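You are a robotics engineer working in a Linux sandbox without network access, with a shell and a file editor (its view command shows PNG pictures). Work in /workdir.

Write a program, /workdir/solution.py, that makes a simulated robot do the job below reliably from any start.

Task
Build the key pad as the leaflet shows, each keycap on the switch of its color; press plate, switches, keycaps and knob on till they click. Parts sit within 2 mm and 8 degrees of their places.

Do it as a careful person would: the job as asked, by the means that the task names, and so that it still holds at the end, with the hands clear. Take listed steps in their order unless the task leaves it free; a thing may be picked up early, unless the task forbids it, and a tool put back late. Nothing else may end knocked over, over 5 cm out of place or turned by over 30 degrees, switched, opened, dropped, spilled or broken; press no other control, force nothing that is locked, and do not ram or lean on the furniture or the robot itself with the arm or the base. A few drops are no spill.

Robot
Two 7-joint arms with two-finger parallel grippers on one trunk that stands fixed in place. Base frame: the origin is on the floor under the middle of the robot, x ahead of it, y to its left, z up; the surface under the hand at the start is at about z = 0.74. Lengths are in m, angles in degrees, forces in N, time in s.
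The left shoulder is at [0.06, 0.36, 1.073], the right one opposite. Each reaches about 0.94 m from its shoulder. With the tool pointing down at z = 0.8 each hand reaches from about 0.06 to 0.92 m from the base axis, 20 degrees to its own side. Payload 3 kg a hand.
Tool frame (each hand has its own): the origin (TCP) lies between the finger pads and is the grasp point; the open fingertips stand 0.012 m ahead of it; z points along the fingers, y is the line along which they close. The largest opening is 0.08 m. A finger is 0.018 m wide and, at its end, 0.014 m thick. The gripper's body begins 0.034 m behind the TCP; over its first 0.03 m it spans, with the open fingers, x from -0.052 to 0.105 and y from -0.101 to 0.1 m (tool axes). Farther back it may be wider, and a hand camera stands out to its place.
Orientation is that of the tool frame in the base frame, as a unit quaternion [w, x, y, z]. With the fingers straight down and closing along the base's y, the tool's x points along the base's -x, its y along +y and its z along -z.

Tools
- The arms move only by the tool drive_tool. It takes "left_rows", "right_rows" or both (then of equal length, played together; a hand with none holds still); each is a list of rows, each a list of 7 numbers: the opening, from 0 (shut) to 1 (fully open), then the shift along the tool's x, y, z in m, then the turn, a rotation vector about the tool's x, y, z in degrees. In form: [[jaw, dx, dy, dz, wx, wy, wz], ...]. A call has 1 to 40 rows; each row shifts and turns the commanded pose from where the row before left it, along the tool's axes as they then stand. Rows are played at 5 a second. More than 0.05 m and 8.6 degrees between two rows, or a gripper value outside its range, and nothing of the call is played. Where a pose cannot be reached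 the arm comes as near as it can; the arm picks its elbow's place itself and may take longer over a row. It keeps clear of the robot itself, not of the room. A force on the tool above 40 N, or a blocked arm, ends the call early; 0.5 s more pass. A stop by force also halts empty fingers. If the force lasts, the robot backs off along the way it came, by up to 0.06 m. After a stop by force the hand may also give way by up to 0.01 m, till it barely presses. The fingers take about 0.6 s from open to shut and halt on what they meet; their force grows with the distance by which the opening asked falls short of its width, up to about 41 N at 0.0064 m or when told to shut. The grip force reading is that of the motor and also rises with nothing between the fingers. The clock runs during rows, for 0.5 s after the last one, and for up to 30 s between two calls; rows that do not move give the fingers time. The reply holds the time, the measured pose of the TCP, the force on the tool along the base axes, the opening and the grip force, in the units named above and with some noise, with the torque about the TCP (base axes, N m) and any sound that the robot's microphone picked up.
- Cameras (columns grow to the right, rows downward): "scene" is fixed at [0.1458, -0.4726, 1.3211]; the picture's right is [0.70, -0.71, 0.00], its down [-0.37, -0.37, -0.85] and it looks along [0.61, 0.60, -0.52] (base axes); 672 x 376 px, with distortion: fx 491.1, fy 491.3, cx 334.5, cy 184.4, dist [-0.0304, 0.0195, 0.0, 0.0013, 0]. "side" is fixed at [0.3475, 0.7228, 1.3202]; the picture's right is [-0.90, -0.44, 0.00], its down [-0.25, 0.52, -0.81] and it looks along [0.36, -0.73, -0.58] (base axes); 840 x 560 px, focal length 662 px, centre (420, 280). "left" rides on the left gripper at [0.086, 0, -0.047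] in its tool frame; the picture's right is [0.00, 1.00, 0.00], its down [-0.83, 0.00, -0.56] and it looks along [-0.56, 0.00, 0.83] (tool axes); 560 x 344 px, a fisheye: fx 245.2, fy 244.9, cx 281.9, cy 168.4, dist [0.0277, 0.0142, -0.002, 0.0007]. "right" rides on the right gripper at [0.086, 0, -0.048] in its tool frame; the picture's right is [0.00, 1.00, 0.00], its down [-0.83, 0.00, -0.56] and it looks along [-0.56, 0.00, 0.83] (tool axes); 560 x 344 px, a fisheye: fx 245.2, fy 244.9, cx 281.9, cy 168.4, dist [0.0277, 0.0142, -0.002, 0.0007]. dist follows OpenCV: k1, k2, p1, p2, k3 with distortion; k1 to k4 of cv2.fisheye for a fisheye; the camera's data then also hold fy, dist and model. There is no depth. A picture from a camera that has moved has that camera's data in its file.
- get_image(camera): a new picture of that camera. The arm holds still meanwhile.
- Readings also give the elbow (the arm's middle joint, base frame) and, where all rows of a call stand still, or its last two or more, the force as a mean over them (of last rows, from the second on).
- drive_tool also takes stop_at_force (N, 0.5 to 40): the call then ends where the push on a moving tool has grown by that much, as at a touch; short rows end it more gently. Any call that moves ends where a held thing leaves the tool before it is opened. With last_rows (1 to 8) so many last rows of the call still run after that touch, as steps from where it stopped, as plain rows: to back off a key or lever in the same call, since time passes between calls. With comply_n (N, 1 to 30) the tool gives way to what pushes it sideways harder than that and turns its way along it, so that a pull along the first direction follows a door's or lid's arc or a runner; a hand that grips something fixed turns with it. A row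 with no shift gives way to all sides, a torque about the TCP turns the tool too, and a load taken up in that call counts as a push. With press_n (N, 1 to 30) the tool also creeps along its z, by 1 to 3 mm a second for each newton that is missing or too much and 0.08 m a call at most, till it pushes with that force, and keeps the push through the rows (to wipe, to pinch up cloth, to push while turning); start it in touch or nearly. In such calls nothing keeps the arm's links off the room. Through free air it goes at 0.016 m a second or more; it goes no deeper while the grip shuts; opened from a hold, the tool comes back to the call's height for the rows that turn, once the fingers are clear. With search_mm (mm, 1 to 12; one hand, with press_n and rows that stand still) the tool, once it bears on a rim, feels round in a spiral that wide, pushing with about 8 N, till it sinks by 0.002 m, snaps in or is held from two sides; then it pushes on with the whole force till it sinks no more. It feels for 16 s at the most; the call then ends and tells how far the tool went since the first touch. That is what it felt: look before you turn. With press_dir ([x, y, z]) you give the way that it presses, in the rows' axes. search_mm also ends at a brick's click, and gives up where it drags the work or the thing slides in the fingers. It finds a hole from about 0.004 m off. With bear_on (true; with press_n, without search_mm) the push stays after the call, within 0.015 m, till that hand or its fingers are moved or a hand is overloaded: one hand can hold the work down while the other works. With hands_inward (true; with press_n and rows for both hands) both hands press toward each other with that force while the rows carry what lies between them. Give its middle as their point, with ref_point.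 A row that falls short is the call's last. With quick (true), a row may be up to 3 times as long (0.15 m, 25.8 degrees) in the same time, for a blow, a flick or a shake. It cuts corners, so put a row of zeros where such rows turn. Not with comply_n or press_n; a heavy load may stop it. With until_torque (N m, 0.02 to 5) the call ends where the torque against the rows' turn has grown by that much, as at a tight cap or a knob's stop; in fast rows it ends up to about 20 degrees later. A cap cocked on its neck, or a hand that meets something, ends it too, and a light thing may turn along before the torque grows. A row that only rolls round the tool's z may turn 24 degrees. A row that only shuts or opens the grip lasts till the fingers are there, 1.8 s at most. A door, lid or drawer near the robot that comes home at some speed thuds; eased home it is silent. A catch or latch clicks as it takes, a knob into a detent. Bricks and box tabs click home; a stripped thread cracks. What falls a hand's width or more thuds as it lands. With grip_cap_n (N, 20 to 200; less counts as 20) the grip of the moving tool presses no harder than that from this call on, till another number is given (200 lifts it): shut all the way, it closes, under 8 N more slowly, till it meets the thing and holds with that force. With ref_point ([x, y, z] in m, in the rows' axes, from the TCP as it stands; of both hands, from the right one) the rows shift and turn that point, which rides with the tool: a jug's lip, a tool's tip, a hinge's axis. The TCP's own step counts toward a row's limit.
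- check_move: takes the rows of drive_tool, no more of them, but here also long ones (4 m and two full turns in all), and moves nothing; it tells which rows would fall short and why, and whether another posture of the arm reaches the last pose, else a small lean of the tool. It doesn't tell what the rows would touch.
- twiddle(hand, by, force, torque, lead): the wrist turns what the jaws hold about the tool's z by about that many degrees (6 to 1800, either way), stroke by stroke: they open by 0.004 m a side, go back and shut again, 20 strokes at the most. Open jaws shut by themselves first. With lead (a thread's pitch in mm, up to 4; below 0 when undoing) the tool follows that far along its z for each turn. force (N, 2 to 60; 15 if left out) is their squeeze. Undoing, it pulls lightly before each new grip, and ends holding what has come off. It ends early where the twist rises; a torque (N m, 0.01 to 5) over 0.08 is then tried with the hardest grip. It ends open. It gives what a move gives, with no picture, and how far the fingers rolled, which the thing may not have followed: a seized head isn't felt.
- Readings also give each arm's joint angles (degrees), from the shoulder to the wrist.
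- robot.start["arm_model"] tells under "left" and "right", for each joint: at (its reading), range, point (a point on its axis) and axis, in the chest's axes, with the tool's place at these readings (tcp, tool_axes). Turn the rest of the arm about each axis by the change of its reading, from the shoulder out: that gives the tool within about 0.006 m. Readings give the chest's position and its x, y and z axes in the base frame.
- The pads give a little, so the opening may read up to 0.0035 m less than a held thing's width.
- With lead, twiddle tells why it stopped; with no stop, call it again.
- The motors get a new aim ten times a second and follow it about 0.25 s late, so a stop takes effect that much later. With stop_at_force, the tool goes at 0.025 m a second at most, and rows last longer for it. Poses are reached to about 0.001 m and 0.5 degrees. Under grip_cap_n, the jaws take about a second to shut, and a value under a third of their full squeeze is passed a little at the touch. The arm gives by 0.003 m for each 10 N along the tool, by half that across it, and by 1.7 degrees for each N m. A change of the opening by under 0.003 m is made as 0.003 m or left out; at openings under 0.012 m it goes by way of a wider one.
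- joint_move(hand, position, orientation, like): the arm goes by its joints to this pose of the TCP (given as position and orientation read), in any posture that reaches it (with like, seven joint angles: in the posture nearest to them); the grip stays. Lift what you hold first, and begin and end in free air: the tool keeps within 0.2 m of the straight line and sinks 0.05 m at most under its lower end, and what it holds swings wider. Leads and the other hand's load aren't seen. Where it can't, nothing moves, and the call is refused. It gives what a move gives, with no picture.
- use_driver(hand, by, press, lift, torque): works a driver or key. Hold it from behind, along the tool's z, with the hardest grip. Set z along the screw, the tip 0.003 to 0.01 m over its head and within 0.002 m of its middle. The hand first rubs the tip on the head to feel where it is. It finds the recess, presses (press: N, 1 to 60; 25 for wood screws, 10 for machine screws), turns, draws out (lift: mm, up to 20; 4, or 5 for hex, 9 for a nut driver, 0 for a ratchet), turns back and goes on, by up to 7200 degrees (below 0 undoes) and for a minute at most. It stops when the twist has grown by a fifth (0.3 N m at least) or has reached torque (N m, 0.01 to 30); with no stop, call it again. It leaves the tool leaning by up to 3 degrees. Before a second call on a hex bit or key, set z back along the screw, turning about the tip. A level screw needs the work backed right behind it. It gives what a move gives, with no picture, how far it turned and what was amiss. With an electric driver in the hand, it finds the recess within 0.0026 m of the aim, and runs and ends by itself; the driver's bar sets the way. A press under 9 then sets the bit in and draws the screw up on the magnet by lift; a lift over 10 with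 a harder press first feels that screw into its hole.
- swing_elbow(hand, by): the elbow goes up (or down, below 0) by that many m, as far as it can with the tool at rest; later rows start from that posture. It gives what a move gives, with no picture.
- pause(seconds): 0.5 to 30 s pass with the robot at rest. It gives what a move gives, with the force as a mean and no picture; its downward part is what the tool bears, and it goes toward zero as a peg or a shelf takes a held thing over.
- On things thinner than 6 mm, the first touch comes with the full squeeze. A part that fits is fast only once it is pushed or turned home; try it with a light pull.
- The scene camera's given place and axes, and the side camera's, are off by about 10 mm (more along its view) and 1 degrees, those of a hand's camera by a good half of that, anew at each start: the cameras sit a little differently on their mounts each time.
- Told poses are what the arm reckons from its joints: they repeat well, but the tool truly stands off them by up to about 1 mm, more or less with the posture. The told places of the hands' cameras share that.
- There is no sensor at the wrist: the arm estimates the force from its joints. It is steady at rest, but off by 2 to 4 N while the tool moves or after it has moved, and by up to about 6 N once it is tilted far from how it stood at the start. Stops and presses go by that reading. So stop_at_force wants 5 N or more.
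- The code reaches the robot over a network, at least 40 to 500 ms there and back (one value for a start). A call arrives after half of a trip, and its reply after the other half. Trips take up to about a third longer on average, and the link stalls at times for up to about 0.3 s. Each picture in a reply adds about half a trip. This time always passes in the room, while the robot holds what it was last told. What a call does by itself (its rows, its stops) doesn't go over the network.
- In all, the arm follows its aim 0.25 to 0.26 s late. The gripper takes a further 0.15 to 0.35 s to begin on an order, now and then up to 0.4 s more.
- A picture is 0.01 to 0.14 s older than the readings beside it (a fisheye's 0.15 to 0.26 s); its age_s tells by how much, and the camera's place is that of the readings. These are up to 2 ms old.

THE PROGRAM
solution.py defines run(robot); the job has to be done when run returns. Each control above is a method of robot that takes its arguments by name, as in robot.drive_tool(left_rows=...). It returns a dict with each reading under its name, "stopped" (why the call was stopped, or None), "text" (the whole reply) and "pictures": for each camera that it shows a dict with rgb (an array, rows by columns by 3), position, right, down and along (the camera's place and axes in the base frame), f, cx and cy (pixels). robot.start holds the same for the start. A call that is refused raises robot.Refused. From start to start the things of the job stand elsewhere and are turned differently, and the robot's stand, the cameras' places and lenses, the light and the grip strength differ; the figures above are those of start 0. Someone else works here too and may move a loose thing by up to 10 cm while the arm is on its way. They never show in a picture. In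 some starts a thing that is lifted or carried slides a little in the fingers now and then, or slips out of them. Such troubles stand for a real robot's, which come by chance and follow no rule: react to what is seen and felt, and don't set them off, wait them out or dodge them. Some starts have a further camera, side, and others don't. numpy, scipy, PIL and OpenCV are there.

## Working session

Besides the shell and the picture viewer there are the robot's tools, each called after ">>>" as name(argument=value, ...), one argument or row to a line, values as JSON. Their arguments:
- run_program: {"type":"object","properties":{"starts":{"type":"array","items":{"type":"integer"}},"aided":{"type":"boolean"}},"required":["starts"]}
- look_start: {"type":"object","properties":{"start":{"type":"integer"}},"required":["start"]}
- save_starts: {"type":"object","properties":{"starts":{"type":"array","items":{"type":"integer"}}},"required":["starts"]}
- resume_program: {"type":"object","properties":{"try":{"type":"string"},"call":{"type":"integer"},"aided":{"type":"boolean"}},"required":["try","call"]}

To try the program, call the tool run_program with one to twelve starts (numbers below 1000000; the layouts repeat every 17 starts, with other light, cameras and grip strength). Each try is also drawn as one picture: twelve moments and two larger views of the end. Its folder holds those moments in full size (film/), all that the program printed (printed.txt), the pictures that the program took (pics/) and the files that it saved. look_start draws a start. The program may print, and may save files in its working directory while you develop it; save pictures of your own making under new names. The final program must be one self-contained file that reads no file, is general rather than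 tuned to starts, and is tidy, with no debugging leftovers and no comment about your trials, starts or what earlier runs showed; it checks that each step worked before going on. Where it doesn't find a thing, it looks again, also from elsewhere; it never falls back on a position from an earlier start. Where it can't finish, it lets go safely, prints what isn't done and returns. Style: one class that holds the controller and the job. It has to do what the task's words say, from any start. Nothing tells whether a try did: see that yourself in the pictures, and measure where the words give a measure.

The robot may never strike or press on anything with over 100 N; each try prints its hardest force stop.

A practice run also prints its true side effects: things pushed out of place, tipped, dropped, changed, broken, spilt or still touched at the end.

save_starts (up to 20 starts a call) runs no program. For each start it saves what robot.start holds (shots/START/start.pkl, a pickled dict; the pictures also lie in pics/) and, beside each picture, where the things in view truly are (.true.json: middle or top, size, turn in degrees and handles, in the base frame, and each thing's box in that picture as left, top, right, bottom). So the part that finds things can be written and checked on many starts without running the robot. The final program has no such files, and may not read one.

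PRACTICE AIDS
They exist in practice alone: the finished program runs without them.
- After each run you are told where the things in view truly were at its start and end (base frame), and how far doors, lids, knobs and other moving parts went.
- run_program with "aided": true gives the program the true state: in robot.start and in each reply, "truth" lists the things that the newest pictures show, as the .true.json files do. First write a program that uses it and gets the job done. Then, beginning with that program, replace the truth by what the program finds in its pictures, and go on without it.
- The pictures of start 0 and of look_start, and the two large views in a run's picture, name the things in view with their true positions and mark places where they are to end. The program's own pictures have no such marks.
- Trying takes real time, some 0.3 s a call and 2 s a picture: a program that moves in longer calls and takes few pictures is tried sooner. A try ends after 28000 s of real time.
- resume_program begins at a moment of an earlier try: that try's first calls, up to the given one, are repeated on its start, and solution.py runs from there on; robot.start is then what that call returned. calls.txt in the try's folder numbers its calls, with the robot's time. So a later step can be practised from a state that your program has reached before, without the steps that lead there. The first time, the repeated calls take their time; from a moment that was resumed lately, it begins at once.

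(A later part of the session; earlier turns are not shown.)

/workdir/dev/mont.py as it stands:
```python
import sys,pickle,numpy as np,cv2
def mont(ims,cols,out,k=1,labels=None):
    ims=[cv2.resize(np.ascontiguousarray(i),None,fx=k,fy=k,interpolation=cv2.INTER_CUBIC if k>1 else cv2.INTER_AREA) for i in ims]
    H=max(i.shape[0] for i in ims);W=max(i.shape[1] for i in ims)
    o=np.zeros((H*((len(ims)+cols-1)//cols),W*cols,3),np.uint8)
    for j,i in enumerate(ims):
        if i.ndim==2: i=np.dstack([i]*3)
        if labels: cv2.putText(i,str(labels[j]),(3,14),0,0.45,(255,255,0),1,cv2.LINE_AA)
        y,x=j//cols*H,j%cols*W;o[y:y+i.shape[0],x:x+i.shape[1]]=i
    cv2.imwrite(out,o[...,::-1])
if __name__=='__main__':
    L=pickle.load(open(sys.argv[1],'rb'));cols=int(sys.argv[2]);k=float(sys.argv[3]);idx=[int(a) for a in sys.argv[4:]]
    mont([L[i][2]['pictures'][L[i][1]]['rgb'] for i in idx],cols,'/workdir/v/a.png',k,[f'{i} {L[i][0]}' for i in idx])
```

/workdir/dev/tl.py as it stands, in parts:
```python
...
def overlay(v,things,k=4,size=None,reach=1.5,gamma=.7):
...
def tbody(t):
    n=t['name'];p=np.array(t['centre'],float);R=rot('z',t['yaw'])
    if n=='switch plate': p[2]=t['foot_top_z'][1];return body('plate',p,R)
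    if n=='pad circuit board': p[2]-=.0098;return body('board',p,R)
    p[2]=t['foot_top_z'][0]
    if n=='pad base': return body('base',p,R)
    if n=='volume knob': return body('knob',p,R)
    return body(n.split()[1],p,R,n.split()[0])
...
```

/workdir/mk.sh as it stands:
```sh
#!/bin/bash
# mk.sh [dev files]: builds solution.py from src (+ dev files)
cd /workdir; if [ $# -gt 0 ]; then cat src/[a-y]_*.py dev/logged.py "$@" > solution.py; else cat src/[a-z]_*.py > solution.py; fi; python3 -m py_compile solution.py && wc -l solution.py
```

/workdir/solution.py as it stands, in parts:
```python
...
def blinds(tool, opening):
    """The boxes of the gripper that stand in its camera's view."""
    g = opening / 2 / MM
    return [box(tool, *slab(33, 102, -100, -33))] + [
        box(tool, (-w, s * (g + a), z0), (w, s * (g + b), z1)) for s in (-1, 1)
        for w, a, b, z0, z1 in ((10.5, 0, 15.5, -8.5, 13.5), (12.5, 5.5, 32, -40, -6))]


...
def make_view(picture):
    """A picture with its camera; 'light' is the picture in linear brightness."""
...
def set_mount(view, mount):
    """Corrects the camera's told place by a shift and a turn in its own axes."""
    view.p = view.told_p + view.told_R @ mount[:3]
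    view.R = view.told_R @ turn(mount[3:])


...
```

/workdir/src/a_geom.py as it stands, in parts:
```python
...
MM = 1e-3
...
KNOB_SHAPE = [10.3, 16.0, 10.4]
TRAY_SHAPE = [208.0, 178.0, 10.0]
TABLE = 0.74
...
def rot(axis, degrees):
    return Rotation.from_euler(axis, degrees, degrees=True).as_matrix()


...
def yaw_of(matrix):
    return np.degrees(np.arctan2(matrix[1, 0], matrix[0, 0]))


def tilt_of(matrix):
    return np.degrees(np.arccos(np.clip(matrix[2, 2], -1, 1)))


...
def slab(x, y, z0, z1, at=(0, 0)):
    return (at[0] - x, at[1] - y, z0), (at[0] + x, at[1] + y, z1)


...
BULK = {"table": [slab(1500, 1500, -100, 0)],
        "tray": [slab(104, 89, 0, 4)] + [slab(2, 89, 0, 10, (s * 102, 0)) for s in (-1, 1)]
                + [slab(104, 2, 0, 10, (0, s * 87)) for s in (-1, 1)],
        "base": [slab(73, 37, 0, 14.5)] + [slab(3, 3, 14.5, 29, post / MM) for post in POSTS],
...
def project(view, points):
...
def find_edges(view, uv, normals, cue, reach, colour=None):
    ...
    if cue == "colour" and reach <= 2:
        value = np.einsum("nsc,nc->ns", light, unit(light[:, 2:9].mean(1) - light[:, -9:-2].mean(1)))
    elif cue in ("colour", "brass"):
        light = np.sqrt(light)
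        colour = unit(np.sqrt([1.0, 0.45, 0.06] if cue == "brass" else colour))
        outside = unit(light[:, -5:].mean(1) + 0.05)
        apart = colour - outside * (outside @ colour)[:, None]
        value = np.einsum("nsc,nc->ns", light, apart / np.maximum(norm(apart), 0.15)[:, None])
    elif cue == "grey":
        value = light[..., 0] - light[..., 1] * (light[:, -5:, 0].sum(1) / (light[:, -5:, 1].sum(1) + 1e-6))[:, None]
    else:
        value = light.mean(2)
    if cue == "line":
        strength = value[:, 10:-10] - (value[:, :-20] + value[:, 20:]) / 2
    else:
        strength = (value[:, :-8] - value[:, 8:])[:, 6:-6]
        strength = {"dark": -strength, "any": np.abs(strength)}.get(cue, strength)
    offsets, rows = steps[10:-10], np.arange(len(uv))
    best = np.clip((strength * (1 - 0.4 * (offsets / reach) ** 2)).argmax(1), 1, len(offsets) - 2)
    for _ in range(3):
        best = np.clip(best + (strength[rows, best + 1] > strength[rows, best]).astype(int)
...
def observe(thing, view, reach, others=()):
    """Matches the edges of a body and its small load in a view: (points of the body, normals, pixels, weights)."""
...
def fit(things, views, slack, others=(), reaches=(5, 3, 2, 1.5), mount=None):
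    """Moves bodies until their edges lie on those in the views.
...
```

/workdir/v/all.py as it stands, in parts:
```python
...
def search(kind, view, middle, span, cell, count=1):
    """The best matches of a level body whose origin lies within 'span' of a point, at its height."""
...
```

>>> run_program(
  starts=[1,4,7,10,15,16],
  aided=true,
)

```text
start 1: the program ran to its end; ended at 142 s after 62 calls; force stops 0; side effects: none; picture: runs/021_start1/film.png
truly, at the start (base frame, m): pad base middle [0.735, -0.081, 0.754], turned -10.0 degrees; pad circuit board middle [0.626, -0.395, 0.765], turned 86.0 degrees; switch plate middle [0.745, -0.33, 0.757], turned 86.0 degrees; red switch middle [0.722, 0.029, 0.752], turned 130.0 degrees; yellow switch middle [0.8, 0.136, 0.752], turned 57.0 degrees; blue switch middle [0.748, 0.153, 0.752], turned -152.0 degrees; green switch middle [0.785, 0.037, 0.752], turned 90.0 degrees; orange switch middle [0.791, 0.172, 0.752], turned 42.0 degrees; purple switch middle [0.785, 0.081, 0.752], turned 90.0 degrees; red keycap middle [0.699, 0.084, 0.749], turned 31.0 degrees; yellow keycap middle [0.638, 0.125, 0.749], turned 90.0 degrees; blue keycap middle [0.638, 0.037, 0.749], turned 90.0 degrees; green keycap middle [0.638, 0.081, 0.749], turned 90.0 degrees; orange keycap middle [0.631, 0.165, 0.749], turned 70.0 degrees; purple keycap middle [0.73, -0.005, 0.745], turned -93.0 degrees; volume knob middle [0.698, 0.153, 0.752], turned 107.0 degrees
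truly, at the end (base frame, m): pad base middle [0.735, -0.081, 0.754], turned -10.0 degrees; pad circuit board middle [0.626, -0.395, 0.765], turned 86.0 degrees; switch plate middle [0.745, -0.33, 0.757], turned 86.0 degrees; red switch middle [0.722, 0.029, 0.752], turned 130.0 degrees; yellow switch middle [0.8, 0.136, 0.752], turned 57.0 degrees; blue switch middle [0.748, 0.153, 0.752], turned -152.0 degrees; green switch middle [0.785, 0.037, 0.752], turned 90.0 degrees; orange switch middle [0.791, 0.172, 0.752], turned 42.0 degrees; purple switch middle [0.785, 0.081, 0.752], turned 90.0 degrees; red keycap middle [0.699, 0.084, 0.749], turned 31.0 degrees; yellow keycap middle [0.638, 0.125, 0.749], turned 90.0 degrees; blue keycap middle [0.638, 0.037, 0.749], turned 90.0 degrees; green keycap middle [0.638, 0.081, 0.749], turned 90.0 degrees; orange keycap middle [0.631, 0.165, 0.749], turned 70.0 degrees; purple keycap middle [0.73, -0.005, 0.745], turned -93.0 degrees; volume knob middle [0.698, 0.153, 0.752], turned 107.0 degrees
    table [  0.   0. 740.] yaw 0.0 tilt 0.0 score 0.00
    leaflet [ 569. -114.  740.] yaw 88.0 tilt 0.0 score 0.98
    base [737. -87. 740.] yaw 168.0 tilt 0.0 score 0.96
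    board [ 626. -384.  755.] yaw 80.0 tilt 0.0 score 0.82
    plate [ 743. -321.  759.] yaw 88.0 tilt 0.0 score 1.00
    tray [713.  90. 740.] yaw 0.0 tilt 0.0 score 0.88
    tray [ 698. -318.  740.] yaw 176.0 tilt 0.0 score 0.90
    plate [ 745.27 -330.85  758.29] yaw 85.3 tilt 0.0 score 1.00
{'name': 'switch plate', 'centre': [0.745, -0.33, 0.757], 'size': [0.132, 0.058, 0.003], 'yaw': 86.0, 'tilt': 0, 'foot_top_z': [0.756, 0.759]} [-3.74  1.62 -3.9 ] [-0.1  -0.39  0.26]
    tray [709.93  95.26 739.04] yaw -0.3 tilt 0.1 score 0.96
[ 2.65 -5.91  0.19] [-0.38  0.26  0.82]

start 4: the program ran to its end; ended at 103 s after 61 calls; force stops 0; side effects: none; picture: runs/021_start4/film.png
truly, at the start (base frame, m): pad base middle [0.637, -0.224, 0.754], turned 172.0 degrees; pad circuit board middle [0.61, -0.404, 0.768], turned 89.0 degrees; switch plate middle [0.705, -0.405, 0.757], turned 89.0 degrees; red switch middle [0.75, -0.026, 0.752], turned -5.0 degrees; yellow switch middle [0.735, 0.025, 0.752], turned 90.0 degrees; blue switch middle [0.703, -0.002, 0.752], turned 122.0 degrees; green switch middle [0.735, -0.063, 0.752], turned 90.0 degrees; orange switch middle [0.774, -0.098, 0.748], turned -127.0 degrees; purple switch middle [0.593, 0.073, 0.752], turned 162.0 degrees; red keycap middle [0.663, 0.003, 0.749], turned -123.0 degrees; yellow keycap middle [0.717, 0.071, 0.749], turned -1.0 degrees; blue keycap middle [0.645, 0.07, 0.749], turned 163.0 degrees; green keycap middle [0.678, -0.036, 0.749], turned 24.0 degrees; orange keycap middle [0.604, 0.037, 0.749], turned -150.0 degrees; purple keycap middle [0.741, -0.109, 0.745], turned -85.0 degrees; volume knob middle [0.601, -0.024, 0.752], turned -14.0 degrees
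truly, at the end (base frame, m): pad base middle [0.637, -0.224, 0.754], turned 172.0 degrees; pad circuit board middle [0.61, -0.404, 0.768], turned 89.0 degrees; switch plate middle [0.705, -0.405, 0.757], turned 89.0 degrees; red switch middle [0.75, -0.026, 0.752], turned -5.0 degrees; yellow switch middle [0.735, 0.025, 0.752], turned 90.0 degrees; blue switch middle [0.703, -0.002, 0.752], turned 122.0 degrees; green switch middle [0.735, -0.063, 0.752], turned 90.0 degrees; orange switch middle [0.774, -0.098, 0.748], turned -127.0 degrees; purple switch middle [0.593, 0.073, 0.752], turned 162.0 degrees; red keycap middle [0.663, 0.003, 0.749], turned -123.0 degrees; yellow keycap middle [0.717, 0.071, 0.749], turned -1.0 degrees; blue keycap middle [0.642, 0.04, 0.749], turned 152.0 degrees; green keycap middle [0.678, -0.036, 0.749], turned 24.0 degrees; orange keycap middle [0.604, 0.037, 0.749], turned -150.0 degrees; purple keycap middle [0.741, -0.109, 0.745], turned -85.0 degrees; volume knob middle [0.601, -0.024, 0.752], turned -14.0 degrees
    table [  0.   0. 740.] yaw 0.0 tilt 0.0 score 0.00
    leaflet [ 485. -141.  740.] yaw 88.0 tilt 0.0 score 0.98
    base [ 635. -219.  740.] yaw 176.0 tilt 0.0 score 0.96
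    board [ 611. -408.  755.] yaw 92.0 tilt 0.0 score 0.91
    plate [ 707. -408.  759.] yaw 84.0 tilt 0.0 score 0.99
    tray [662.  -3. 740.] yaw 0.0 tilt 0.0 score 0.90
    tray [ 662. -408.  740.] yaw 0.0 tilt 0.0 score 0.94
    plate [ 705.86 -405.64  758.54] yaw 88.8 tilt 0.2 score 0.99
{'name': 'switch plate', 'centre': [0.705, -0.405, 0.757], 'size': [0.132, 0.058, 0.003], 'yaw': 89.0, 'tilt': 0, 'foot_top_z': [0.756, 0.759]} [ 3.13 -0.9   7.12] [ 0.33 -0.51 -0.15]
    tray [658.74  -5.56 738.95] yaw 0.0 tilt 0.3 score 0.95
[-5.97 -3.19 -1.24] [-0.03  0.5  -0.31]

start 7: the program ran to its end; ended at 133 s after 61 calls; force stops 0; side effects: none; picture: runs/021_start7/film.png
truly, at the start (base frame, m): pad base middle [0.696, -0.146, 0.754], turned -29.0 degrees; pad circuit board middle [0.647, -0.447, 0.764], turned -102.0 degrees; switch plate middle [0.755, -0.365, 0.757], turned 90.0 degrees; red switch middle [0.793, 0.121, 0.752], turned 40.0 degrees; yellow switch middle [0.597, 0.064, 0.748], turned -180.0 degrees; blue switch middle [0.68, 0.039, 0.752], turned 72.0 degrees; green switch middle [0.769, 0.027, 0.752], turned 81.0 degrees; orange switch middle [0.758, -0.027, 0.752], turned 149.0 degrees; purple switch middle [0.661, 0.074, 0.752], turned 9.0 degrees; red keycap middle [0.801, 0.071, 0.749], turned -103.0 degrees; yellow keycap middle [0.586, -0.054, 0.745], turned -156.0 degrees; blue keycap middle [0.719, 0.029, 0.749], turned -69.0 degrees; green keycap middle [0.732, 0.069, 0.749], turned 25.0 degrees; orange keycap middle [0.654, 0.114, 0.749], turned 109.0 degrees; purple keycap middle [0.683, -0.03, 0.749], turned -179.0 degrees; volume knob middle [0.748, 0.119, 0.752], turned -161.0 degrees
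truly, at the end (base frame, m): pad base middle [0.696, -0.146, 0.754], turned -29.0 degrees; pad circuit board middle [0.647, -0.447, 0.764], turned -102.0 degrees; switch plate middle [0.755, -0.365, 0.757], turned 90.0 degrees; red switch middle [0.793, 0.121, 0.752], turned 40.0 degrees; yellow switch middle [0.597, 0.064, 0.748], turned -180.0 degrees; blue switch middle [0.68, 0.039, 0.752], turned 72.0 degrees; green switch middle [0.769, 0.027, 0.752], turned 81.0 degrees; orange switch middle [0.758, -0.027, 0.752], turned 149.0 degrees; purple switch middle [0.661, 0.074, 0.752], turned 9.0 degrees; red keycap middle [0.801, 0.071, 0.749], turned -103.0 degrees; yellow keycap middle [0.586, -0.054, 0.745], turned -156.0 degrees; blue keycap middle [0.719, 0.029, 0.749], turned -69.0 degrees; green keycap middle [0.732, 0.069, 0.749], turned 25.0 degrees; orange keycap middle [0.654, 0.114, 0.749], turned 109.0 degrees; purple keycap middle [0.683, -0.03, 0.749], turned -179.0 degrees; volume knob middle [0.748, 0.119, 0.752], turned -161.0 degrees
    table [  0.   0. 740.] yaw 0.0 tilt 0.0 score 0.00
    leaflet [ 527. -192.  740.] yaw 92.0 tilt 0.0 score 0.97
    base [ 695. -135.  740.] yaw 148.0 tilt 0.0 score 0.97
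    board [ 644. -444.  755.] yaw -100.0 tilt 0.0 score 0.84
    plate [ 752. -363.  759.] yaw 88.0 tilt 0.0 score 1.00
    tray [707.  45. 740.] yaw 0.0 tilt 0.0 score 0.94
    tray [ 707. -363.  740.] yaw 0.0 tilt 0.0 score 0.88
    plate [ 754.5  -364.44  757.93] yaw 90.3 tilt 0.2 score 0.99
{'name': 'switch plate', 'centre': [0.755, -0.365, 0.757], 'size': [0.132, 0.058, 0.003], 'yaw': 90.0, 'tilt': 0, 'foot_top_z': [0.756, 0.759]} [-0.86  3.08  6.35] [ 0.33 -0.24 -0.41]
    tray [710.82  44.68 738.44] yaw 0.2 tilt 0.0 score 0.96
[ 1.46  1.43 -6.31] [-0.    0.1  -0.07]

start 10: the program ran to its end; ended at 127 s after 61 calls; force stops 0; side effects: none; picture: runs/021_start10/film.png
truly, at the start (base frame, m): pad base middle [0.686, -0.084, 0.754], turned 152.0 degrees; pad circuit board middle [0.641, -0.27, 0.768], turned 109.0 degrees; switch plate middle [0.752, -0.312, 0.757], turned 86.0 degrees; red switch middle [0.737, 0.081, 0.752], turned 90.0 degrees; yellow switch middle [0.784, 0.027, 0.752], turned 25.0 degrees; blue switch middle [0.615, 0.134, 0.752], turned 179.0 degrees; green switch middle [0.8, 0.073, 0.752], turned 132.0 degrees; orange switch middle [0.79, 0.124, 0.752], turned 58.0 degrees; purple switch middle [0.647, 0.17, 0.752], turned 77.0 degrees; red keycap middle [0.704, 0.053, 0.749], turned -21.0 degrees; yellow keycap middle [0.69, 0.125, 0.749], turned 166.0 degrees; blue keycap middle [0.745, 0.118, 0.749], turned 64.0 degrees; green keycap middle [0.638, 0.081, 0.749], turned 90.0 degrees; orange keycap middle [0.822, -0.003, 0.745], turned 140.0 degrees; purple keycap middle [0.759, 0.163, 0.749], turned -105.0 degrees; volume knob middle [0.71, 0.163, 0.752], turned 90.0 degrees
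truly, at the end (base frame, m): pad base middle [0.686, -0.084, 0.754], turned 152.0 degrees; pad circuit board middle [0.641, -0.27, 0.768], turned 109.0 degrees; switch plate middle [0.752, -0.312, 0.757], turned 86.0 degrees; red switch middle [0.737, 0.081, 0.752], turned 90.0 degrees; yellow switch middle [0.784, 0.027, 0.752], turned 25.0 degrees; blue switch middle [0.615, 0.134, 0.752], turned 179.0 degrees; green switch middle [0.8, 0.073, 0.752], turned 132.0 degrees; orange switch middle [0.79, 0.124, 0.752], turned 58.0 degrees; purple switch middle [0.647, 0.17, 0.752], turned 77.0 degrees; red keycap middle [0.704, 0.053, 0.749], turned -21.0 degrees; yellow keycap middle [0.69, 0.125, 0.749], turned 166.0 degrees; blue keycap middle [0.745, 0.118, 0.749], turned 64.0 degrees; green keycap middle [0.638, 0.081, 0.749], turned 90.0 degrees; orange keycap middle [0.822, -0.003, 0.745], turned 140.0 degrees; purple keycap middle [0.759, 0.163, 0.749], turned -105.0 degrees; volume knob middle [0.71, 0.163, 0.752], turned 90.0 degrees
    table [  0.   0. 740.] yaw 0.0 tilt 0.0 score 0.00
    leaflet [584. -54. 740.] yaw 88.0 tilt 0.0 score 0.99
    base [686. -84. 740.] yaw 148.0 tilt 0.0 score 0.96
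    board [ 644. -276.  755.] yaw 112.0 tilt 0.0 score 0.80
    plate [ 758. -315.  759.] yaw 84.0 tilt 0.0 score 1.00
    tray [710.  87. 740.] yaw 0.0 tilt 0.0 score 0.88
    tray [ 713. -312.  740.] yaw 176.0 tilt 0.0 score 0.85
    plate [ 753.14 -310.82  759.15] yaw 86.5 tilt 0.3 score 0.99
{'name': 'switch plate', 'centre': [0.752, -0.312, 0.757], 'size': [0.132, 0.058, 0.003], 'yaw': 86.0, 'tilt': 0, 'foot_top_z': [0.756, 0.759]} [ 2.   -3.17  5.58] [ 0.07  0.4  -0.63]
    tray [710.98  94.23 739.05] yaw 0.1 tilt 0.2 score 0.96
[ 5.49 -1.61 -4.76] [ 0.15  0.32 -0.4 ]

start 15: the program ran to its end; ended at 135 s after 62 calls; force stops 0; side effects: none; picture: runs/021_start15/film.png
truly, at the start (base frame, m): pad base middle [0.701, 0.12, 0.754], turned -111.0 degrees; pad circuit board middle [0.74, 0.315, 0.768], turned -90.0 degrees; switch plate middle [0.645, 0.315, 0.757], turned -90.0 degrees; red switch middle [0.738, -0.12, 0.752], turned -62.0 degrees; yellow switch middle [0.784, -0.13, 0.752], turned -5.0 degrees; blue switch middle [0.806, -0.01, 0.749], turned 34.0 degrees; green switch middle [0.599, -0.131, 0.752], turned 138.0 degrees; orange switch middle [0.699, -0.076, 0.752], turned -179.0 degrees; purple switch middle [0.701, 0.006, 0.749], turned -133.0 degrees; red keycap middle [0.771, -0.153, 0.749], turned -178.0 degrees; yellow keycap middle [0.773, -0.085, 0.749], turned -22.0 degrees; blue keycap middle [0.697, -0.127, 0.749], turned 86.0 degrees; green keycap middle [0.762, -0.022, 0.749], turned 0.0 degrees; orange keycap middle [0.745, -0.158, 0.749], turned 74.0 degrees; purple keycap middle [0.657, -0.117, 0.749], turned 108.0 degrees; volume knob middle [0.568, -0.076, 0.748], turned -26.0 degrees
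truly, at the end (base frame, m): pad base middle [0.701, 0.12, 0.754], turned -111.0 degrees; pad circuit board middle [0.74, 0.315, 0.768], turned -90.0 degrees; switch plate middle [0.645, 0.315, 0.757], turned -90.0 degrees; red switch middle [0.738, -0.12, 0.752], turned -62.0 degrees; yellow switch middle [0.784, -0.13, 0.752], turned -5.0 degrees; blue switch middle [0.806, -0.01, 0.749], turned 34.0 degrees; green switch middle [0.599, -0.131, 0.752], turned 138.0 degrees; orange switch middle [0.699, -0.076, 0.752], turned -179.0 degrees; purple switch middle [0.701, 0.006, 0.749], turned -133.0 degrees; red keycap middle [0.771, -0.153, 0.749], turned -178.0 degrees; yellow keycap middle [0.773, -0.085, 0.749], turned -22.0 degrees; blue keycap middle [0.697, -0.127, 0.749], turned 86.0 degrees; green keycap middle [0.762, -0.022, 0.749], turned 0.0 degrees; orange keycap middle [0.745, -0.158, 0.749], turned 74.0 degrees; purple keycap middle [0.657, -0.117, 0.749], turned 108.0 degrees; volume knob middle [0.568, -0.076, 0.748], turned -26.0 degrees
    table [  0.   0. 740.] yaw 0.0 tilt 0.0 score 0.00
    leaflet [842.  63. 740.] yaw -92.0 tilt 0.0 score 0.99
    base [701. 129. 740.] yaw 68.0 tilt 0.0 score 0.92
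    board [746. 327. 755.] yaw -84.0 tilt 0.0 score 0.72
    plate [647. 324. 759.] yaw -92.0 tilt 0.0 score 0.99
    tray [692. 324. 740.] yaw 0.0 tilt 0.0 score 0.91
    tray [ 686. -105.  740.] yaw 0.0 tilt 0.0 score 0.86
    plate [643.76 315.38 759.3 ] yaw -90.2 tilt 0.2 score 1.00
{'name': 'switch plate', 'centre': [0.645, 0.315, 0.757], 'size': [0.132, 0.058, 0.003], 'yaw': -90.0, 'tilt': 0, 'foot_top_z': [0.756, 0.759]} [-5.   -0.21  3.77] [ 0.69 -0.64  0.35]
    tray [689.83 -95.78 737.76] yaw 180.0 tilt 0.2 score 0.94
[ 5.85 -0.03  0.41] [ 0.01  0.11 -0.09]

start 16: the program ran to its end; ended at 117 s after 61 calls; force stops 0; side effects: none; picture: runs/021_start16/film.png
truly, at the start (base frame, m): pad base middle [0.669, -0.141, 0.754], turned -172.0 degrees; pad circuit board middle [0.592, -0.442, 0.765], turned 26.0 degrees; switch plate middle [0.703, -0.368, 0.757], turned 87.0 degrees; red switch middle [0.657, 0.069, 0.752], turned -11.0 degrees; yellow switch middle [0.545, 0.089, 0.749], turned -105.0 degrees; blue switch middle [0.739, 0.032, 0.752], turned 36.0 degrees; green switch middle [0.622, 0.117, 0.752], turned -77.0 degrees; orange switch middle [0.701, -0.025, 0.752], turned -42.0 degrees; purple switch middle [0.718, 0.145, 0.749], turned 106.0 degrees; red keycap middle [0.603, 0.065, 0.749], turned -5.0 degrees; yellow keycap middle [0.741, 0.077, 0.749], turned 21.0 degrees; blue keycap middle [0.631, 0.025, 0.749], turned -61.0 degrees; green keycap middle [0.64, -0.028, 0.749], turned -38.0 degrees; orange keycap middle [0.658, 0.119, 0.749], turned 72.0 degrees; purple keycap middle [0.545, 0.011, 0.745], turned -1.0 degrees; volume knob middle [0.695, 0.078, 0.752], turned -107.0 degrees
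truly, at the end (base frame, m): pad base middle [0.669, -0.141, 0.754], turned -172.0 degrees; pad circuit board middle [0.592, -0.442, 0.765], turned 26.0 degrees; switch plate middle [0.703, -0.368, 0.757], turned 87.0 degrees; red switch middle [0.657, 0.069, 0.752], turned -11.0 degrees; yellow switch middle [0.545, 0.089, 0.749], turned -105.0 degrees; blue switch middle [0.739, 0.032, 0.752], turned 36.0 degrees; green switch middle [0.622, 0.117, 0.752], turned -77.0 degrees; orange switch middle [0.701, -0.025, 0.752], turned -42.0 degrees; purple switch middle [0.718, 0.145, 0.749], turned 106.0 degrees; red keycap middle [0.603, 0.065, 0.749], turned -5.0 degrees; yellow keycap middle [0.741, 0.077, 0.749], turned 21.0 degrees; blue keycap middle [0.631, 0.025, 0.749], turned -61.0 degrees; green keycap middle [0.64, -0.028, 0.749], turned -38.0 degrees; orange keycap middle [0.658, 0.119, 0.749], turned 72.0 degrees; purple keycap middle [0.545, 0.011, 0.745], turned -1.0 degrees; volume knob middle [0.695, 0.078, 0.752], turned -107.0 degrees
    table [  0.   0. 740.] yaw 0.0 tilt 0.0 score 0.00
    leaflet [ 491. -186.  740.] yaw 92.0 tilt 0.0 score 0.97
    base [ 662. -117.  740.] yaw 4.0 tilt 0.0 score 0.89
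    board [ 593. -447.  755.] yaw 24.0 tilt 0.0 score 0.92
    plate [ 707. -372.  759.] yaw 88.0 tilt 0.0 score 1.00
    tray [653.  54. 740.] yaw 0.0 tilt 0.0 score 0.94
    tray [ 659. -372.  740.] yaw 176.0 tilt 0.0 score 0.85
    plate [ 702.86 -369.94  757.95] yaw 87.1 tilt 0.2 score 1.00
{'name': 'switch plate', 'centre': [0.703, -0.368, 0.757], 'size': [0.132, 0.058, 0.003], 'yaw': 87.0, 'tilt': 0, 'foot_top_z': [0.756, 0.759]} [3.27 1.24 3.74] [ 0.47 -0.15  0.39]
    tray [650.15  53.87 738.06] yaw -0.1 tilt 0.2 score 0.54
[-3.27 -5.71 -4.51] [-0.26  0.35 -0.57]
```

```bash
cd /workdir; cat >> dev/tl.py <<'E'
def load(run):
    D=pickle.load(open(glob.glob(f'/workdir/runs/{run}/log.pkl')[0],'rb'));V=[]
    for e in D['log']:
        v=make_view(e['picture']);set_mount(v,D['mounts'][e['arm']]);v.tool=e['tool'];v.blocks=blinds(v.tool,e['width']);v.e=e;v.tag=e['tag'];V.append(v)
    return V
def u8(v): return (v.rgb*255).astype(np.uint8)
E
cd dev; python3 - <<'E'
from tl import *
ims=[];lab=[]
for s in (1,4,7,10,15,16):
    V=load(f'021_start{s}')
    for i in (13,19,21,23): ims.append(u8(V[i]));lab.append(f'{s} {i} {V[i].tag}')
mont(ims,4,'/workdir/v/a.png',.88,lab)
E
```

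```text
(no output)
```

View /workdir/v/a.png

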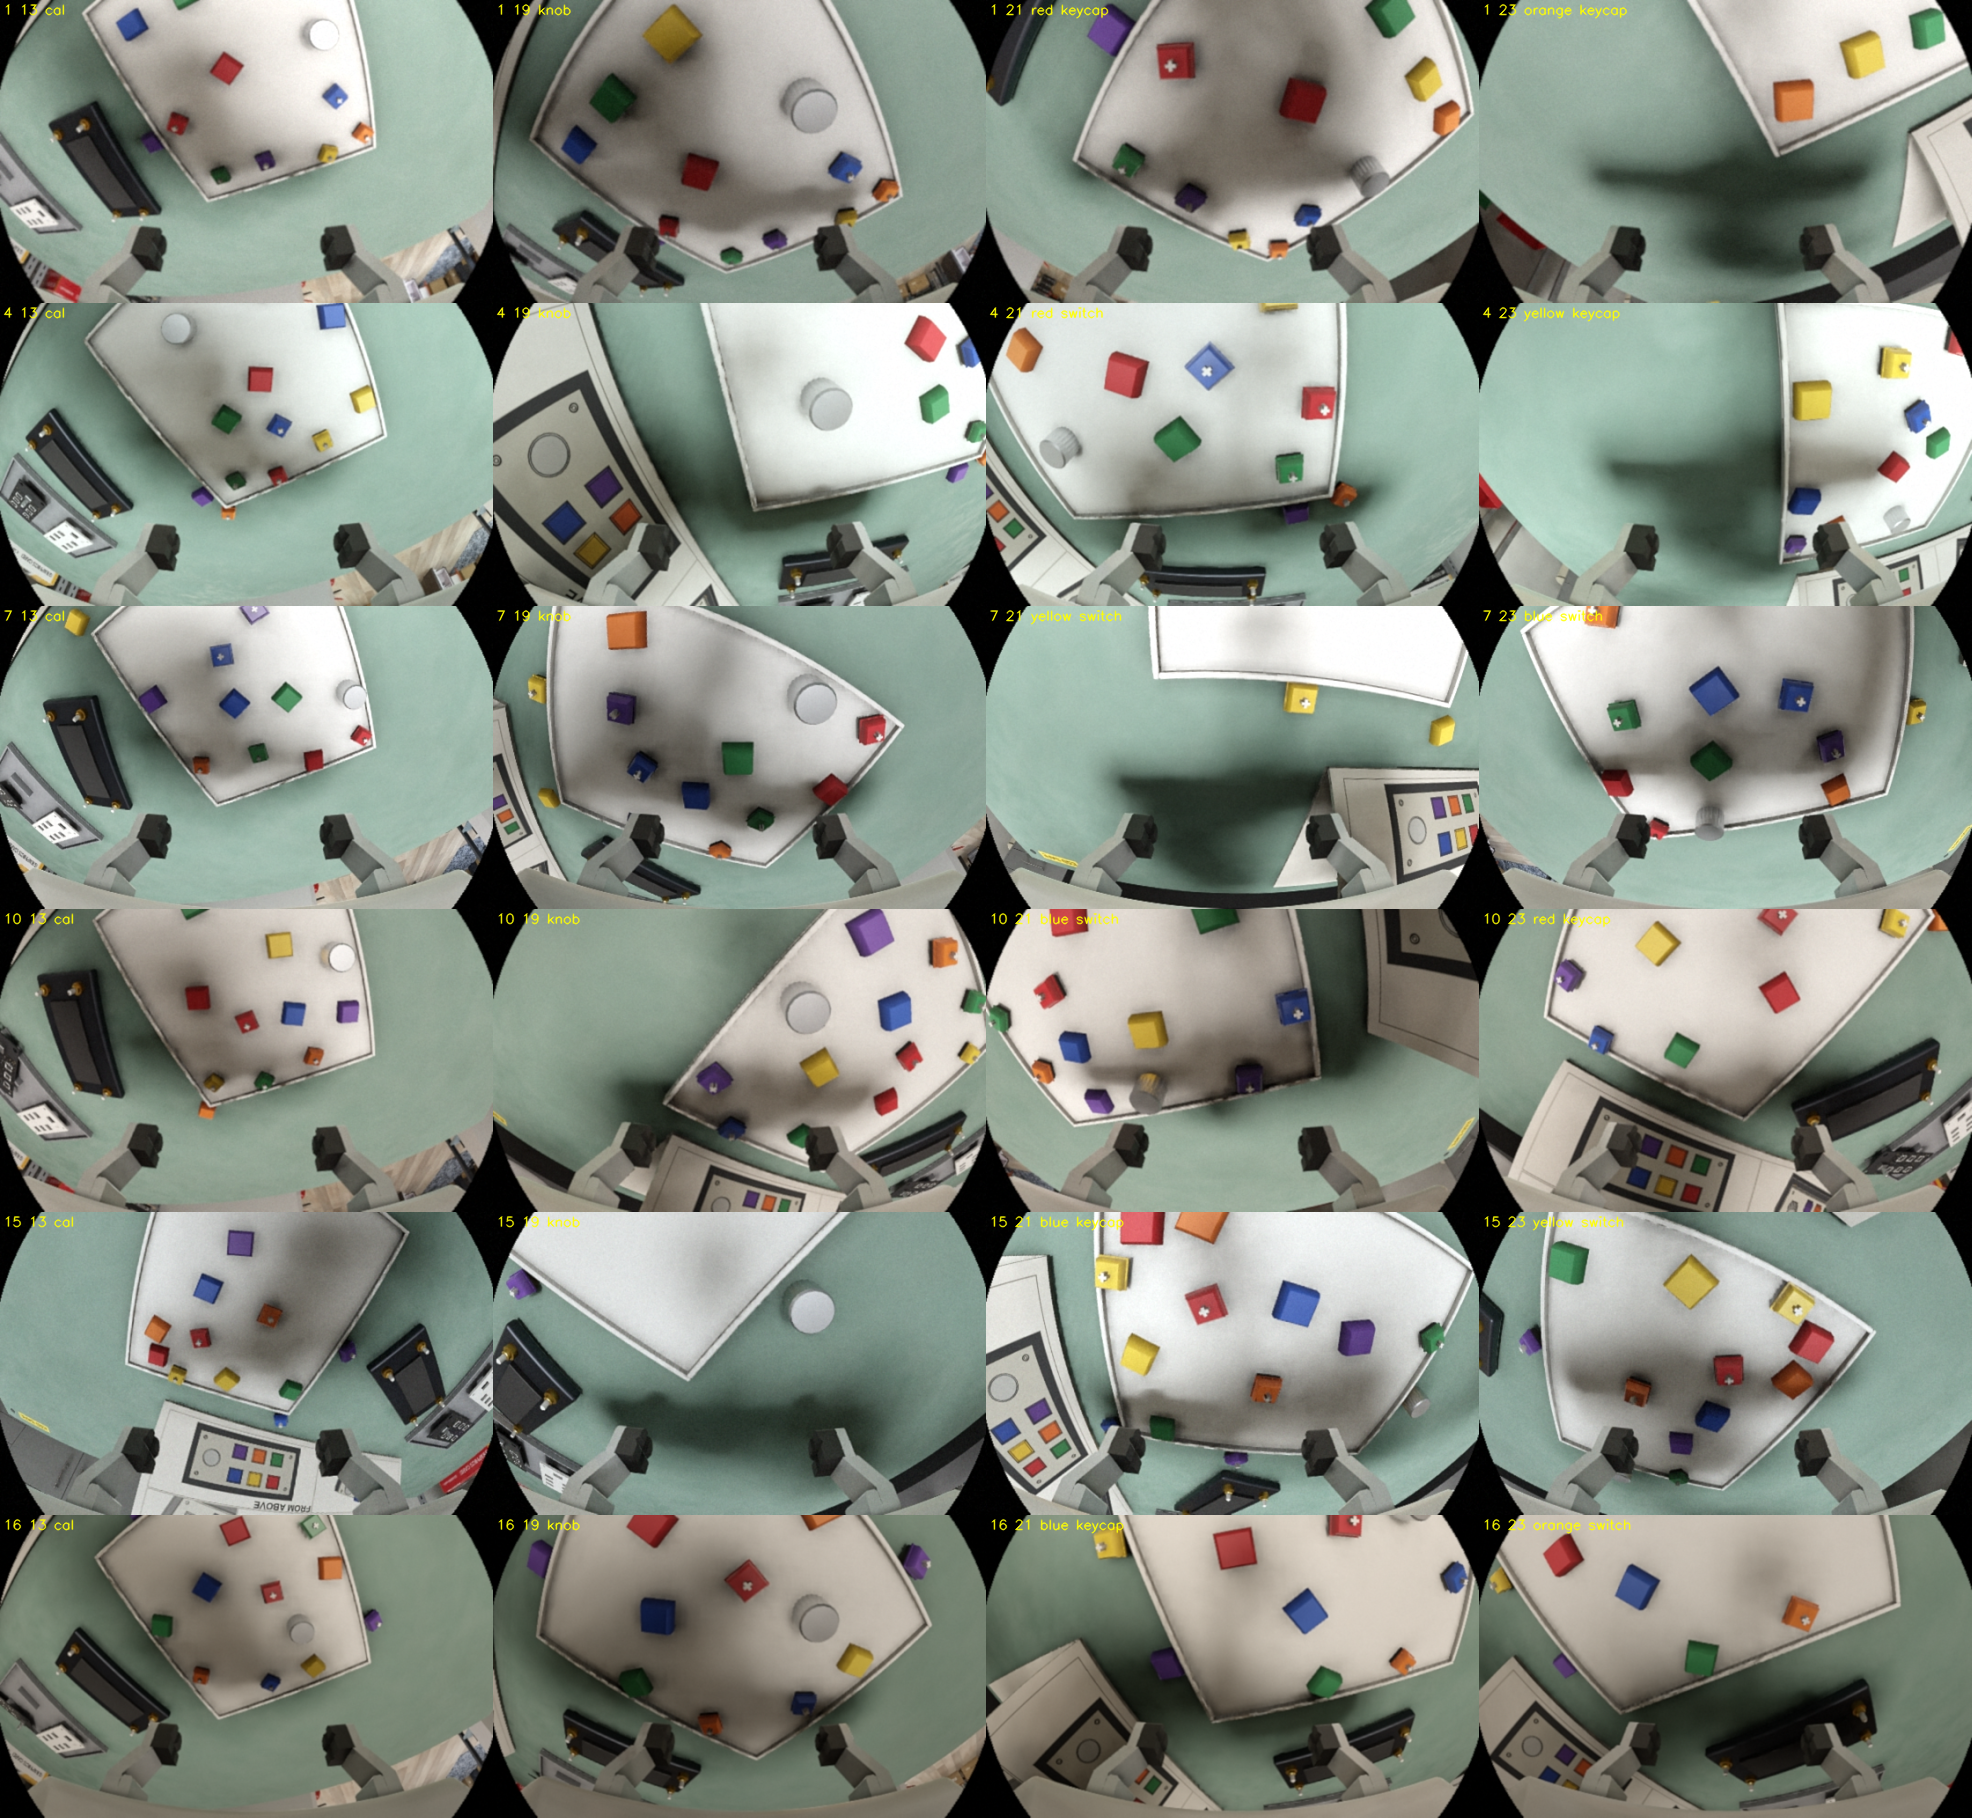

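```bash
cd /workdir/dev; cat > t_cal.py <<'E'
from tl import *
from scipy.optimize import least_squares
for s in sys.argv[1:]:
    V=load(f'021_start{s}');H=V[13:];arm=H[0].e['arm'];T=H[-1].e['truth'];m0=pickle.load(open(f'/workdir/runs/021_start{s}/log.pkl','rb'))['mounts'][arm]
    P=[tbody(t) for n,t in T.items() if ('switch' in n or 'keycap' in n) and t['tilt']==0 and t['foot_top_z'][0]>.743 and (s,n)!=('4','blue keycap')]
    P0=np.array([p.p for p in P]);m=m0.copy();tray=H[-1].e['things'][arm+' tray']
    fit(P,H,(2,2,2,.01,.01,3),mount=m);fit(P,H,(2,2,2,.01,.01,3),mount=m,reaches=(3,2,1.5))
    D=(np.array([p.p for p in P])-P0)*1e3
    print(s,'dmount',(m-m0)[:3]*1e3,np.degrees(m-m0)[3:],'err mean',D.mean(0),'sd',D.std(0),'scores',np.round([p.score for p in P],2))
    fit([tray],H,(3,3,3,.01,.01,2));O=[(v,observe(tray,v,2)) for v in H]
    def res(x):
        R=rot('z',x[2])@tray.R;return np.concatenate([(((project(v,(p*[x[4]/208,x[5]/178,1])@R.T+tray.p+np.array([x[0],x[1],x[3]])*MM)-q)*n).sum(1)*np.sqrt(w)) for v,(p,n,q,w) in O])
    r=least_squares(res,[0,0,0,0,208,178],loss='cauchy',f_scale=.4);print('   tray',r.x[4:],'top-floor',(tray.p[2]*1e3+10+r.x[3])-(744+D[:,2].mean()),'score %.2f'%tray.score,np.median(abs(r.fun)))
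E
(python3 t_cal.py 1 4 7 > /tmp/a.txt &  python3 t_cal.py 10 15 16 > /tmp/b.txt; wait); cat /tmp/a.txt /tmp/b.txt
```

```text
1 dmount [ 0.005 -0.387 -1.115] [-0.144  0.132 -0.311] err mean [-0.306  0.165 -0.319] sd [0.063 0.024 0.111] scores [0.81 0.74 0.8  0.67 0.7  0.99 0.9  0.98 0.94 0.89]
   tray [209.334 179.26 ] top-floor 5.214942221066622 score 0.85 0.1986661033483353
4 dmount [ 0.036  0.574 -0.991] [ 0.032 -0.032  0.018] err mean [-1.427 -0.807 -0.019] sd [0.082 0.154 0.07 ] scores [0.72 0.76 0.85 0.72 0.98 0.93 0.97 1.  ]
   tray [209.085 179.185] top-floor 5.17859529673467 score 0.85 0.1901124463274191
7 dmount [ 0.422  0.234 -1.162] [-0.06  -0.189  0.22 ] err mean [ 0.862 -0.436 -0.412] sd [0.067 0.131 0.088] scores [0.72 0.82 0.72 0.79 0.68 0.92 0.99 0.97 0.95 0.89]
   tray [209.226 179.309] top-floor 5.074611513106788 score 0.82 0.1891058371402542
10 dmount [ 0.154  0.111 -1.203] [-0.119 -0.071  0.031] err mean [ 0.952 -1.011  0.146] sd [0.042 0.044 0.188] scores [0.82 0.63 0.65 0.78 0.66 0.99 0.96 1.   0.98 0.99]
   tray [209.199 179.094] top-floor 5.284192583611798 score 0.86 0.18641909154443403
15 dmount [-0.181 -0.249 -1.218] [-0.162  0.063 -0.025] err mean [-0.246 -0.706 -1.279] sd [0.055 0.096 0.092] scores [0.84 0.62 0.78 0.95 0.99 0.99 0.88 0.94 1.  ]
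   tray [209.131 179.058] top-floor 5.18320403562916 score 0.83 0.185870752881063
16 dmount [-0.277  2.24  -4.612] [ 0.196  0.122 -0.361] err mean [0.286 0.796 1.436] sd [1.983 0.947 3.135] scores [0.44 0.24 0.26 0.29 0.32 0.34 0.25 0.25 0.29]
   tray [206.85  177.845] top-floor 2.4686917567529463 score 0.20 0.0
```

```bash
cd /workdir; python3 - <<'E'
s=open('src/a_geom.py').read()
s=s.replace("TRAY_SHAPE = [208.0, 178.0, 10.0]","TRAY_SHAPE = [209.2, 179.2, 9.2]")
s=s.replace('''        "tray": [slab(104, 89, 0, 4)] + [slab(2, 89, 0, 10, (s * 102, 0)) for s in (-1, 1)]
                + [slab(104, 2, 0, 10, (0, s * 87)) for s in (-1, 1)],''','''        "tray": [slab(104, 89, 0, 4)] + [slab(2.3, 89.5, 0, 9.3, (s * 102.2, 0)) for s in (-1, 1)]
                + [slab(104.5, 2.3, 0, 9.3, (0, s * 87.2)) for s in (-1, 1)],''')
s=s.replace('''    elif cue == "grey":
        value = light[..., 0] - light[..., 1] * (light[:, -5:, 0].sum(1) / (light[:, -5:, 1].sum(1) + 1e-6))[:, None]
''','''    elif cue == "grey":
        value = light[..., 0] - light[..., 1] * (light[:, -5:, 0].sum(1) / (light[:, -5:, 1].sum(1) + 1e-6))[:, None]
        if reach > 2:
            value *= light[..., 1].mean(1, keepdims=True) / (light[..., 1] + 0.01)
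''')
open('src/a_geom.py','w').write(s)
E
cd dev; cat > t_cal2.py <<'E'
from tl import *
import copy
for s in sys.argv[1:]:
  V=load(f'021_start{s}')
  for H,kind in ((V[13:19],'tray'),(V[:6],'plate'),(V[:6],'tray')):
    arm=H[0].e['arm'];m=np.zeros(6)
    for v in H:set_mount(v,m)
    th=H[0].e['things']['plate' if kind=='plate' else arm+' tray'];th=search(kind,H[0],th.p,(.11,.11),.002)[0];slack=(8,8,8,1,1,4);sc=[]
    fit([th],H[:1],slack,reaches=(8,5,3,2));sc.append(th.score)
    for k in range(2,7):
        set_mount(H[k-1],m);fit([th],H[:k],slack,reaches=(12,8,5,3,2,1.5),mount=m);sc.append(th.score)
    print(s,arm,kind,np.round(sc,2),m[:3]*1e3,np.degrees(m[3:]),th.p*1e3)
    if kind=='plate':
      for k,i in (('board',6),('base',9)):
        W=V[i:i+3]
        for v in W:set_mount(v,m)
        b=search(k,W[0],W[0].e['things'][k].p,(.11,.11),.002)[0];s0=b.score;sl=(6,6,6,6,6,6) if k=='board' else (6,6,3,.2,.2,6)
        fit([b],W[:1],sl,reaches=(8,5,3,2));s1=b.score;fit([b],W,sl,reaches=(8,5,3,2,1.5));t=W[-1].e['truth'][k]
        print('     ',k,'%.2f %.2f %.2f'%(s0,s1,b.score),b.p*1e3,t['centre'],'yaw %.1f %.0f tilt %.1f %.0f'%(yaw_of(b.R),t['yaw'],tilt_of(b.R),t['tilt']))
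E
(python3 t_cal2.py 1 4 7 > /tmp/a.txt &  python3 t_cal2.py 10 15 16 > /tmp/b.txt; wait); cat /tmp/a.txt /tmp/b.txt
```

```text
1 left tray [0.95 0.96 0.96 0.96 0.96 0.96] [ 2.602 -5.531 -0.793] [-0.363  0.28   0.804] [709.932  95.274 739.899]
1 right plate [1.   0.99 0.99 0.99 0.99 1.  ] [-3.737  1.617 -3.901] [-0.102 -0.389  0.26 ] [ 745.274 -330.849  758.294]
      board 0.87 1.00 0.99 [ 626.041 -394.905  754.901] [0.626, -0.395, 0.765] yaw 85.4 86 tilt 6.8 7
      base 0.92 0.98 0.90 [735.586 -82.049 739.518] [0.735, -0.081, 0.754] yaw 169.5 -10 tilt 0.3 0
1 right tray [0.96 0.96 0.93 0.91 0.88 0.83] [-3.83   1.982 -4.041] [ 0.024 -0.314  0.099] [ 700.487 -327.329  742.185]
4 left tray [0.93 0.94 0.94 0.95 0.96 0.95] [-5.948 -2.737 -2.272] [-0.014  0.493 -0.309] [658.765  -5.592 739.899]
4 right plate [1.   1.   1.   1.   1.   0.99] [ 3.125 -0.906  7.118] [ 0.328 -0.514 -0.152] [ 705.862 -405.644  758.536]
      board 0.73 1.00 0.88 [ 611.066 -404.436  756.972] [0.61, -0.404, 0.768] yaw 88.8 89 tilt 0.1 0
      base 0.88 0.94 0.76 [ 638.089 -224.072  739.614] [0.637, -0.224, 0.754] yaw 172.0 172 tilt 0.1 0
4 right tray [0.62 0.85 0.85 0.81 0.76 0.74] [  1.371   3.473 -10.09 ] [0.295 0.01  0.104] [ 686.277 -405.095  738.789]
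7 left tray [1.   0.99 0.98 0.96 0.96 0.96] [ 1.467  1.873 -7.317] [ 0.023  0.11  -0.104] [710.832  44.671 739.313]
7 right plate [1.   0.97 0.98 0.98 0.98 0.99] [-0.861  3.082  6.352] [ 0.33  -0.237 -0.411] [ 754.502 -364.443  757.925]
      board 0.79 1.00 1.00 [ 646.386 -444.904  753.383] [0.647, -0.447, 0.764] yaw -102.2 -102 tilt 7.2 7
      base 0.84 0.97 0.95 [ 695.259 -145.573  739.148] [0.696, -0.146, 0.754] yaw 151.5 -29 tilt 0.3 0
7 right tray [0.73 0.7  0.96 0.96 0.95 0.94] [-0.469  3.986  5.793] [ 0.531 -0.407 -0.257] [ 709.491 -364.363  742.445]
10 left tray [0.97 0.96 0.95 0.95 0.96 0.96] [ 5.435 -1.218 -5.768] [ 0.159  0.35  -0.422] [710.983  94.249 739.914]
10 right plate [1.   0.99 0.99 0.99 0.99 0.99] [ 1.999 -3.18   5.579] [ 0.071  0.398 -0.631] [ 753.138 -310.822  759.143]
      board 0.65 1.00 0.83 [ 642.384 -269.565  758.062] [0.641, -0.27, 0.768] yaw 110.2 109 tilt 4.8 4
      base 0.51 0.83 0.72 [686.878 -82.822 739.351] [0.686, -0.084, 0.754] yaw 152.4 152 tilt 0.3 0
10 right tray [0.95 0.87 0.74 0.76 0.73 0.72] [  1.498   3.036 -15.477] [ 0.017  0.351 -0.121] [ 733.137 -309.438  743.83 ]
15 right tray [0.94 0.94 0.94 0.94 0.94 0.93] [ 5.817  0.38  -0.578] [ 0.029  0.126 -0.095] [689.802 -95.735 738.635]
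15 left plate [1. 1. 1. 1. 1. 1.] [-5.008 -0.205  3.769] [ 0.695 -0.636  0.35 ] [643.762 315.377 759.304]
      board 0.81 1.00 0.99 [738.617 315.333 757.682] [0.74, 0.315, 0.768] yaw -90.2 -90 tilt 0.3 0
      base 0.64 0.79 0.84 [700.081 120.063 740.205] [0.701, 0.12, 0.754] yaw 68.5 -111 tilt 0.4 0
15 left tray [0.98 0.99 0.98 0.98 0.98 0.98] [-4.929  0.104  3.33 ] [ 0.722 -0.585  0.152] [688.837 315.374 743.521]
16 left tray [0.72 0.71 0.68 0.64 0.56 0.54] [-3.23  -5.132 -5.971] [-0.224  0.326 -0.608] [650.731  53.701 738.836]
16 right plate [1. 1. 1. 1. 1. 1.] [3.266 1.237 3.741] [ 0.472 -0.147  0.384] [ 702.863 -369.938  757.954]
      board 0.89 1.00 0.94 [ 591.891 -442.07   753.664] [0.592, -0.442, 0.765] yaw 26.5 26 tilt 6.3 7
      base 0.50 0.27 0.10 [ 686.774 -104.154  746.586] [0.669, -0.141, 0.754] yaw 106.9 -172 tilt 0.1 0
16 right tray [0.88 0.92 0.96 0.95 0.93 0.91] [3.393 1.719 3.394] [ 0.599 -0.263  0.539] [ 658.011 -367.603  742.108]
```

```bash
cd /workdir/dev; python3 - <<'E'
from tl import *
V=load('021_start16');H=V[13:19];th=H[-1].e['things']['left tray'];ims=[overlay(H[i],th,2) for i in (0,2,4)]
ims+=[overlay(V[9],tbody(V[9].e['truth']['base']),2)]
V=load('021_start10');ims+=[overlay(V[i],tbody(V[9].e['truth']['base']),2) for i in (9,10)]
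mont(ims,2,'/workdir/v/a.png',.85)
E
```

```text
(no output)
```

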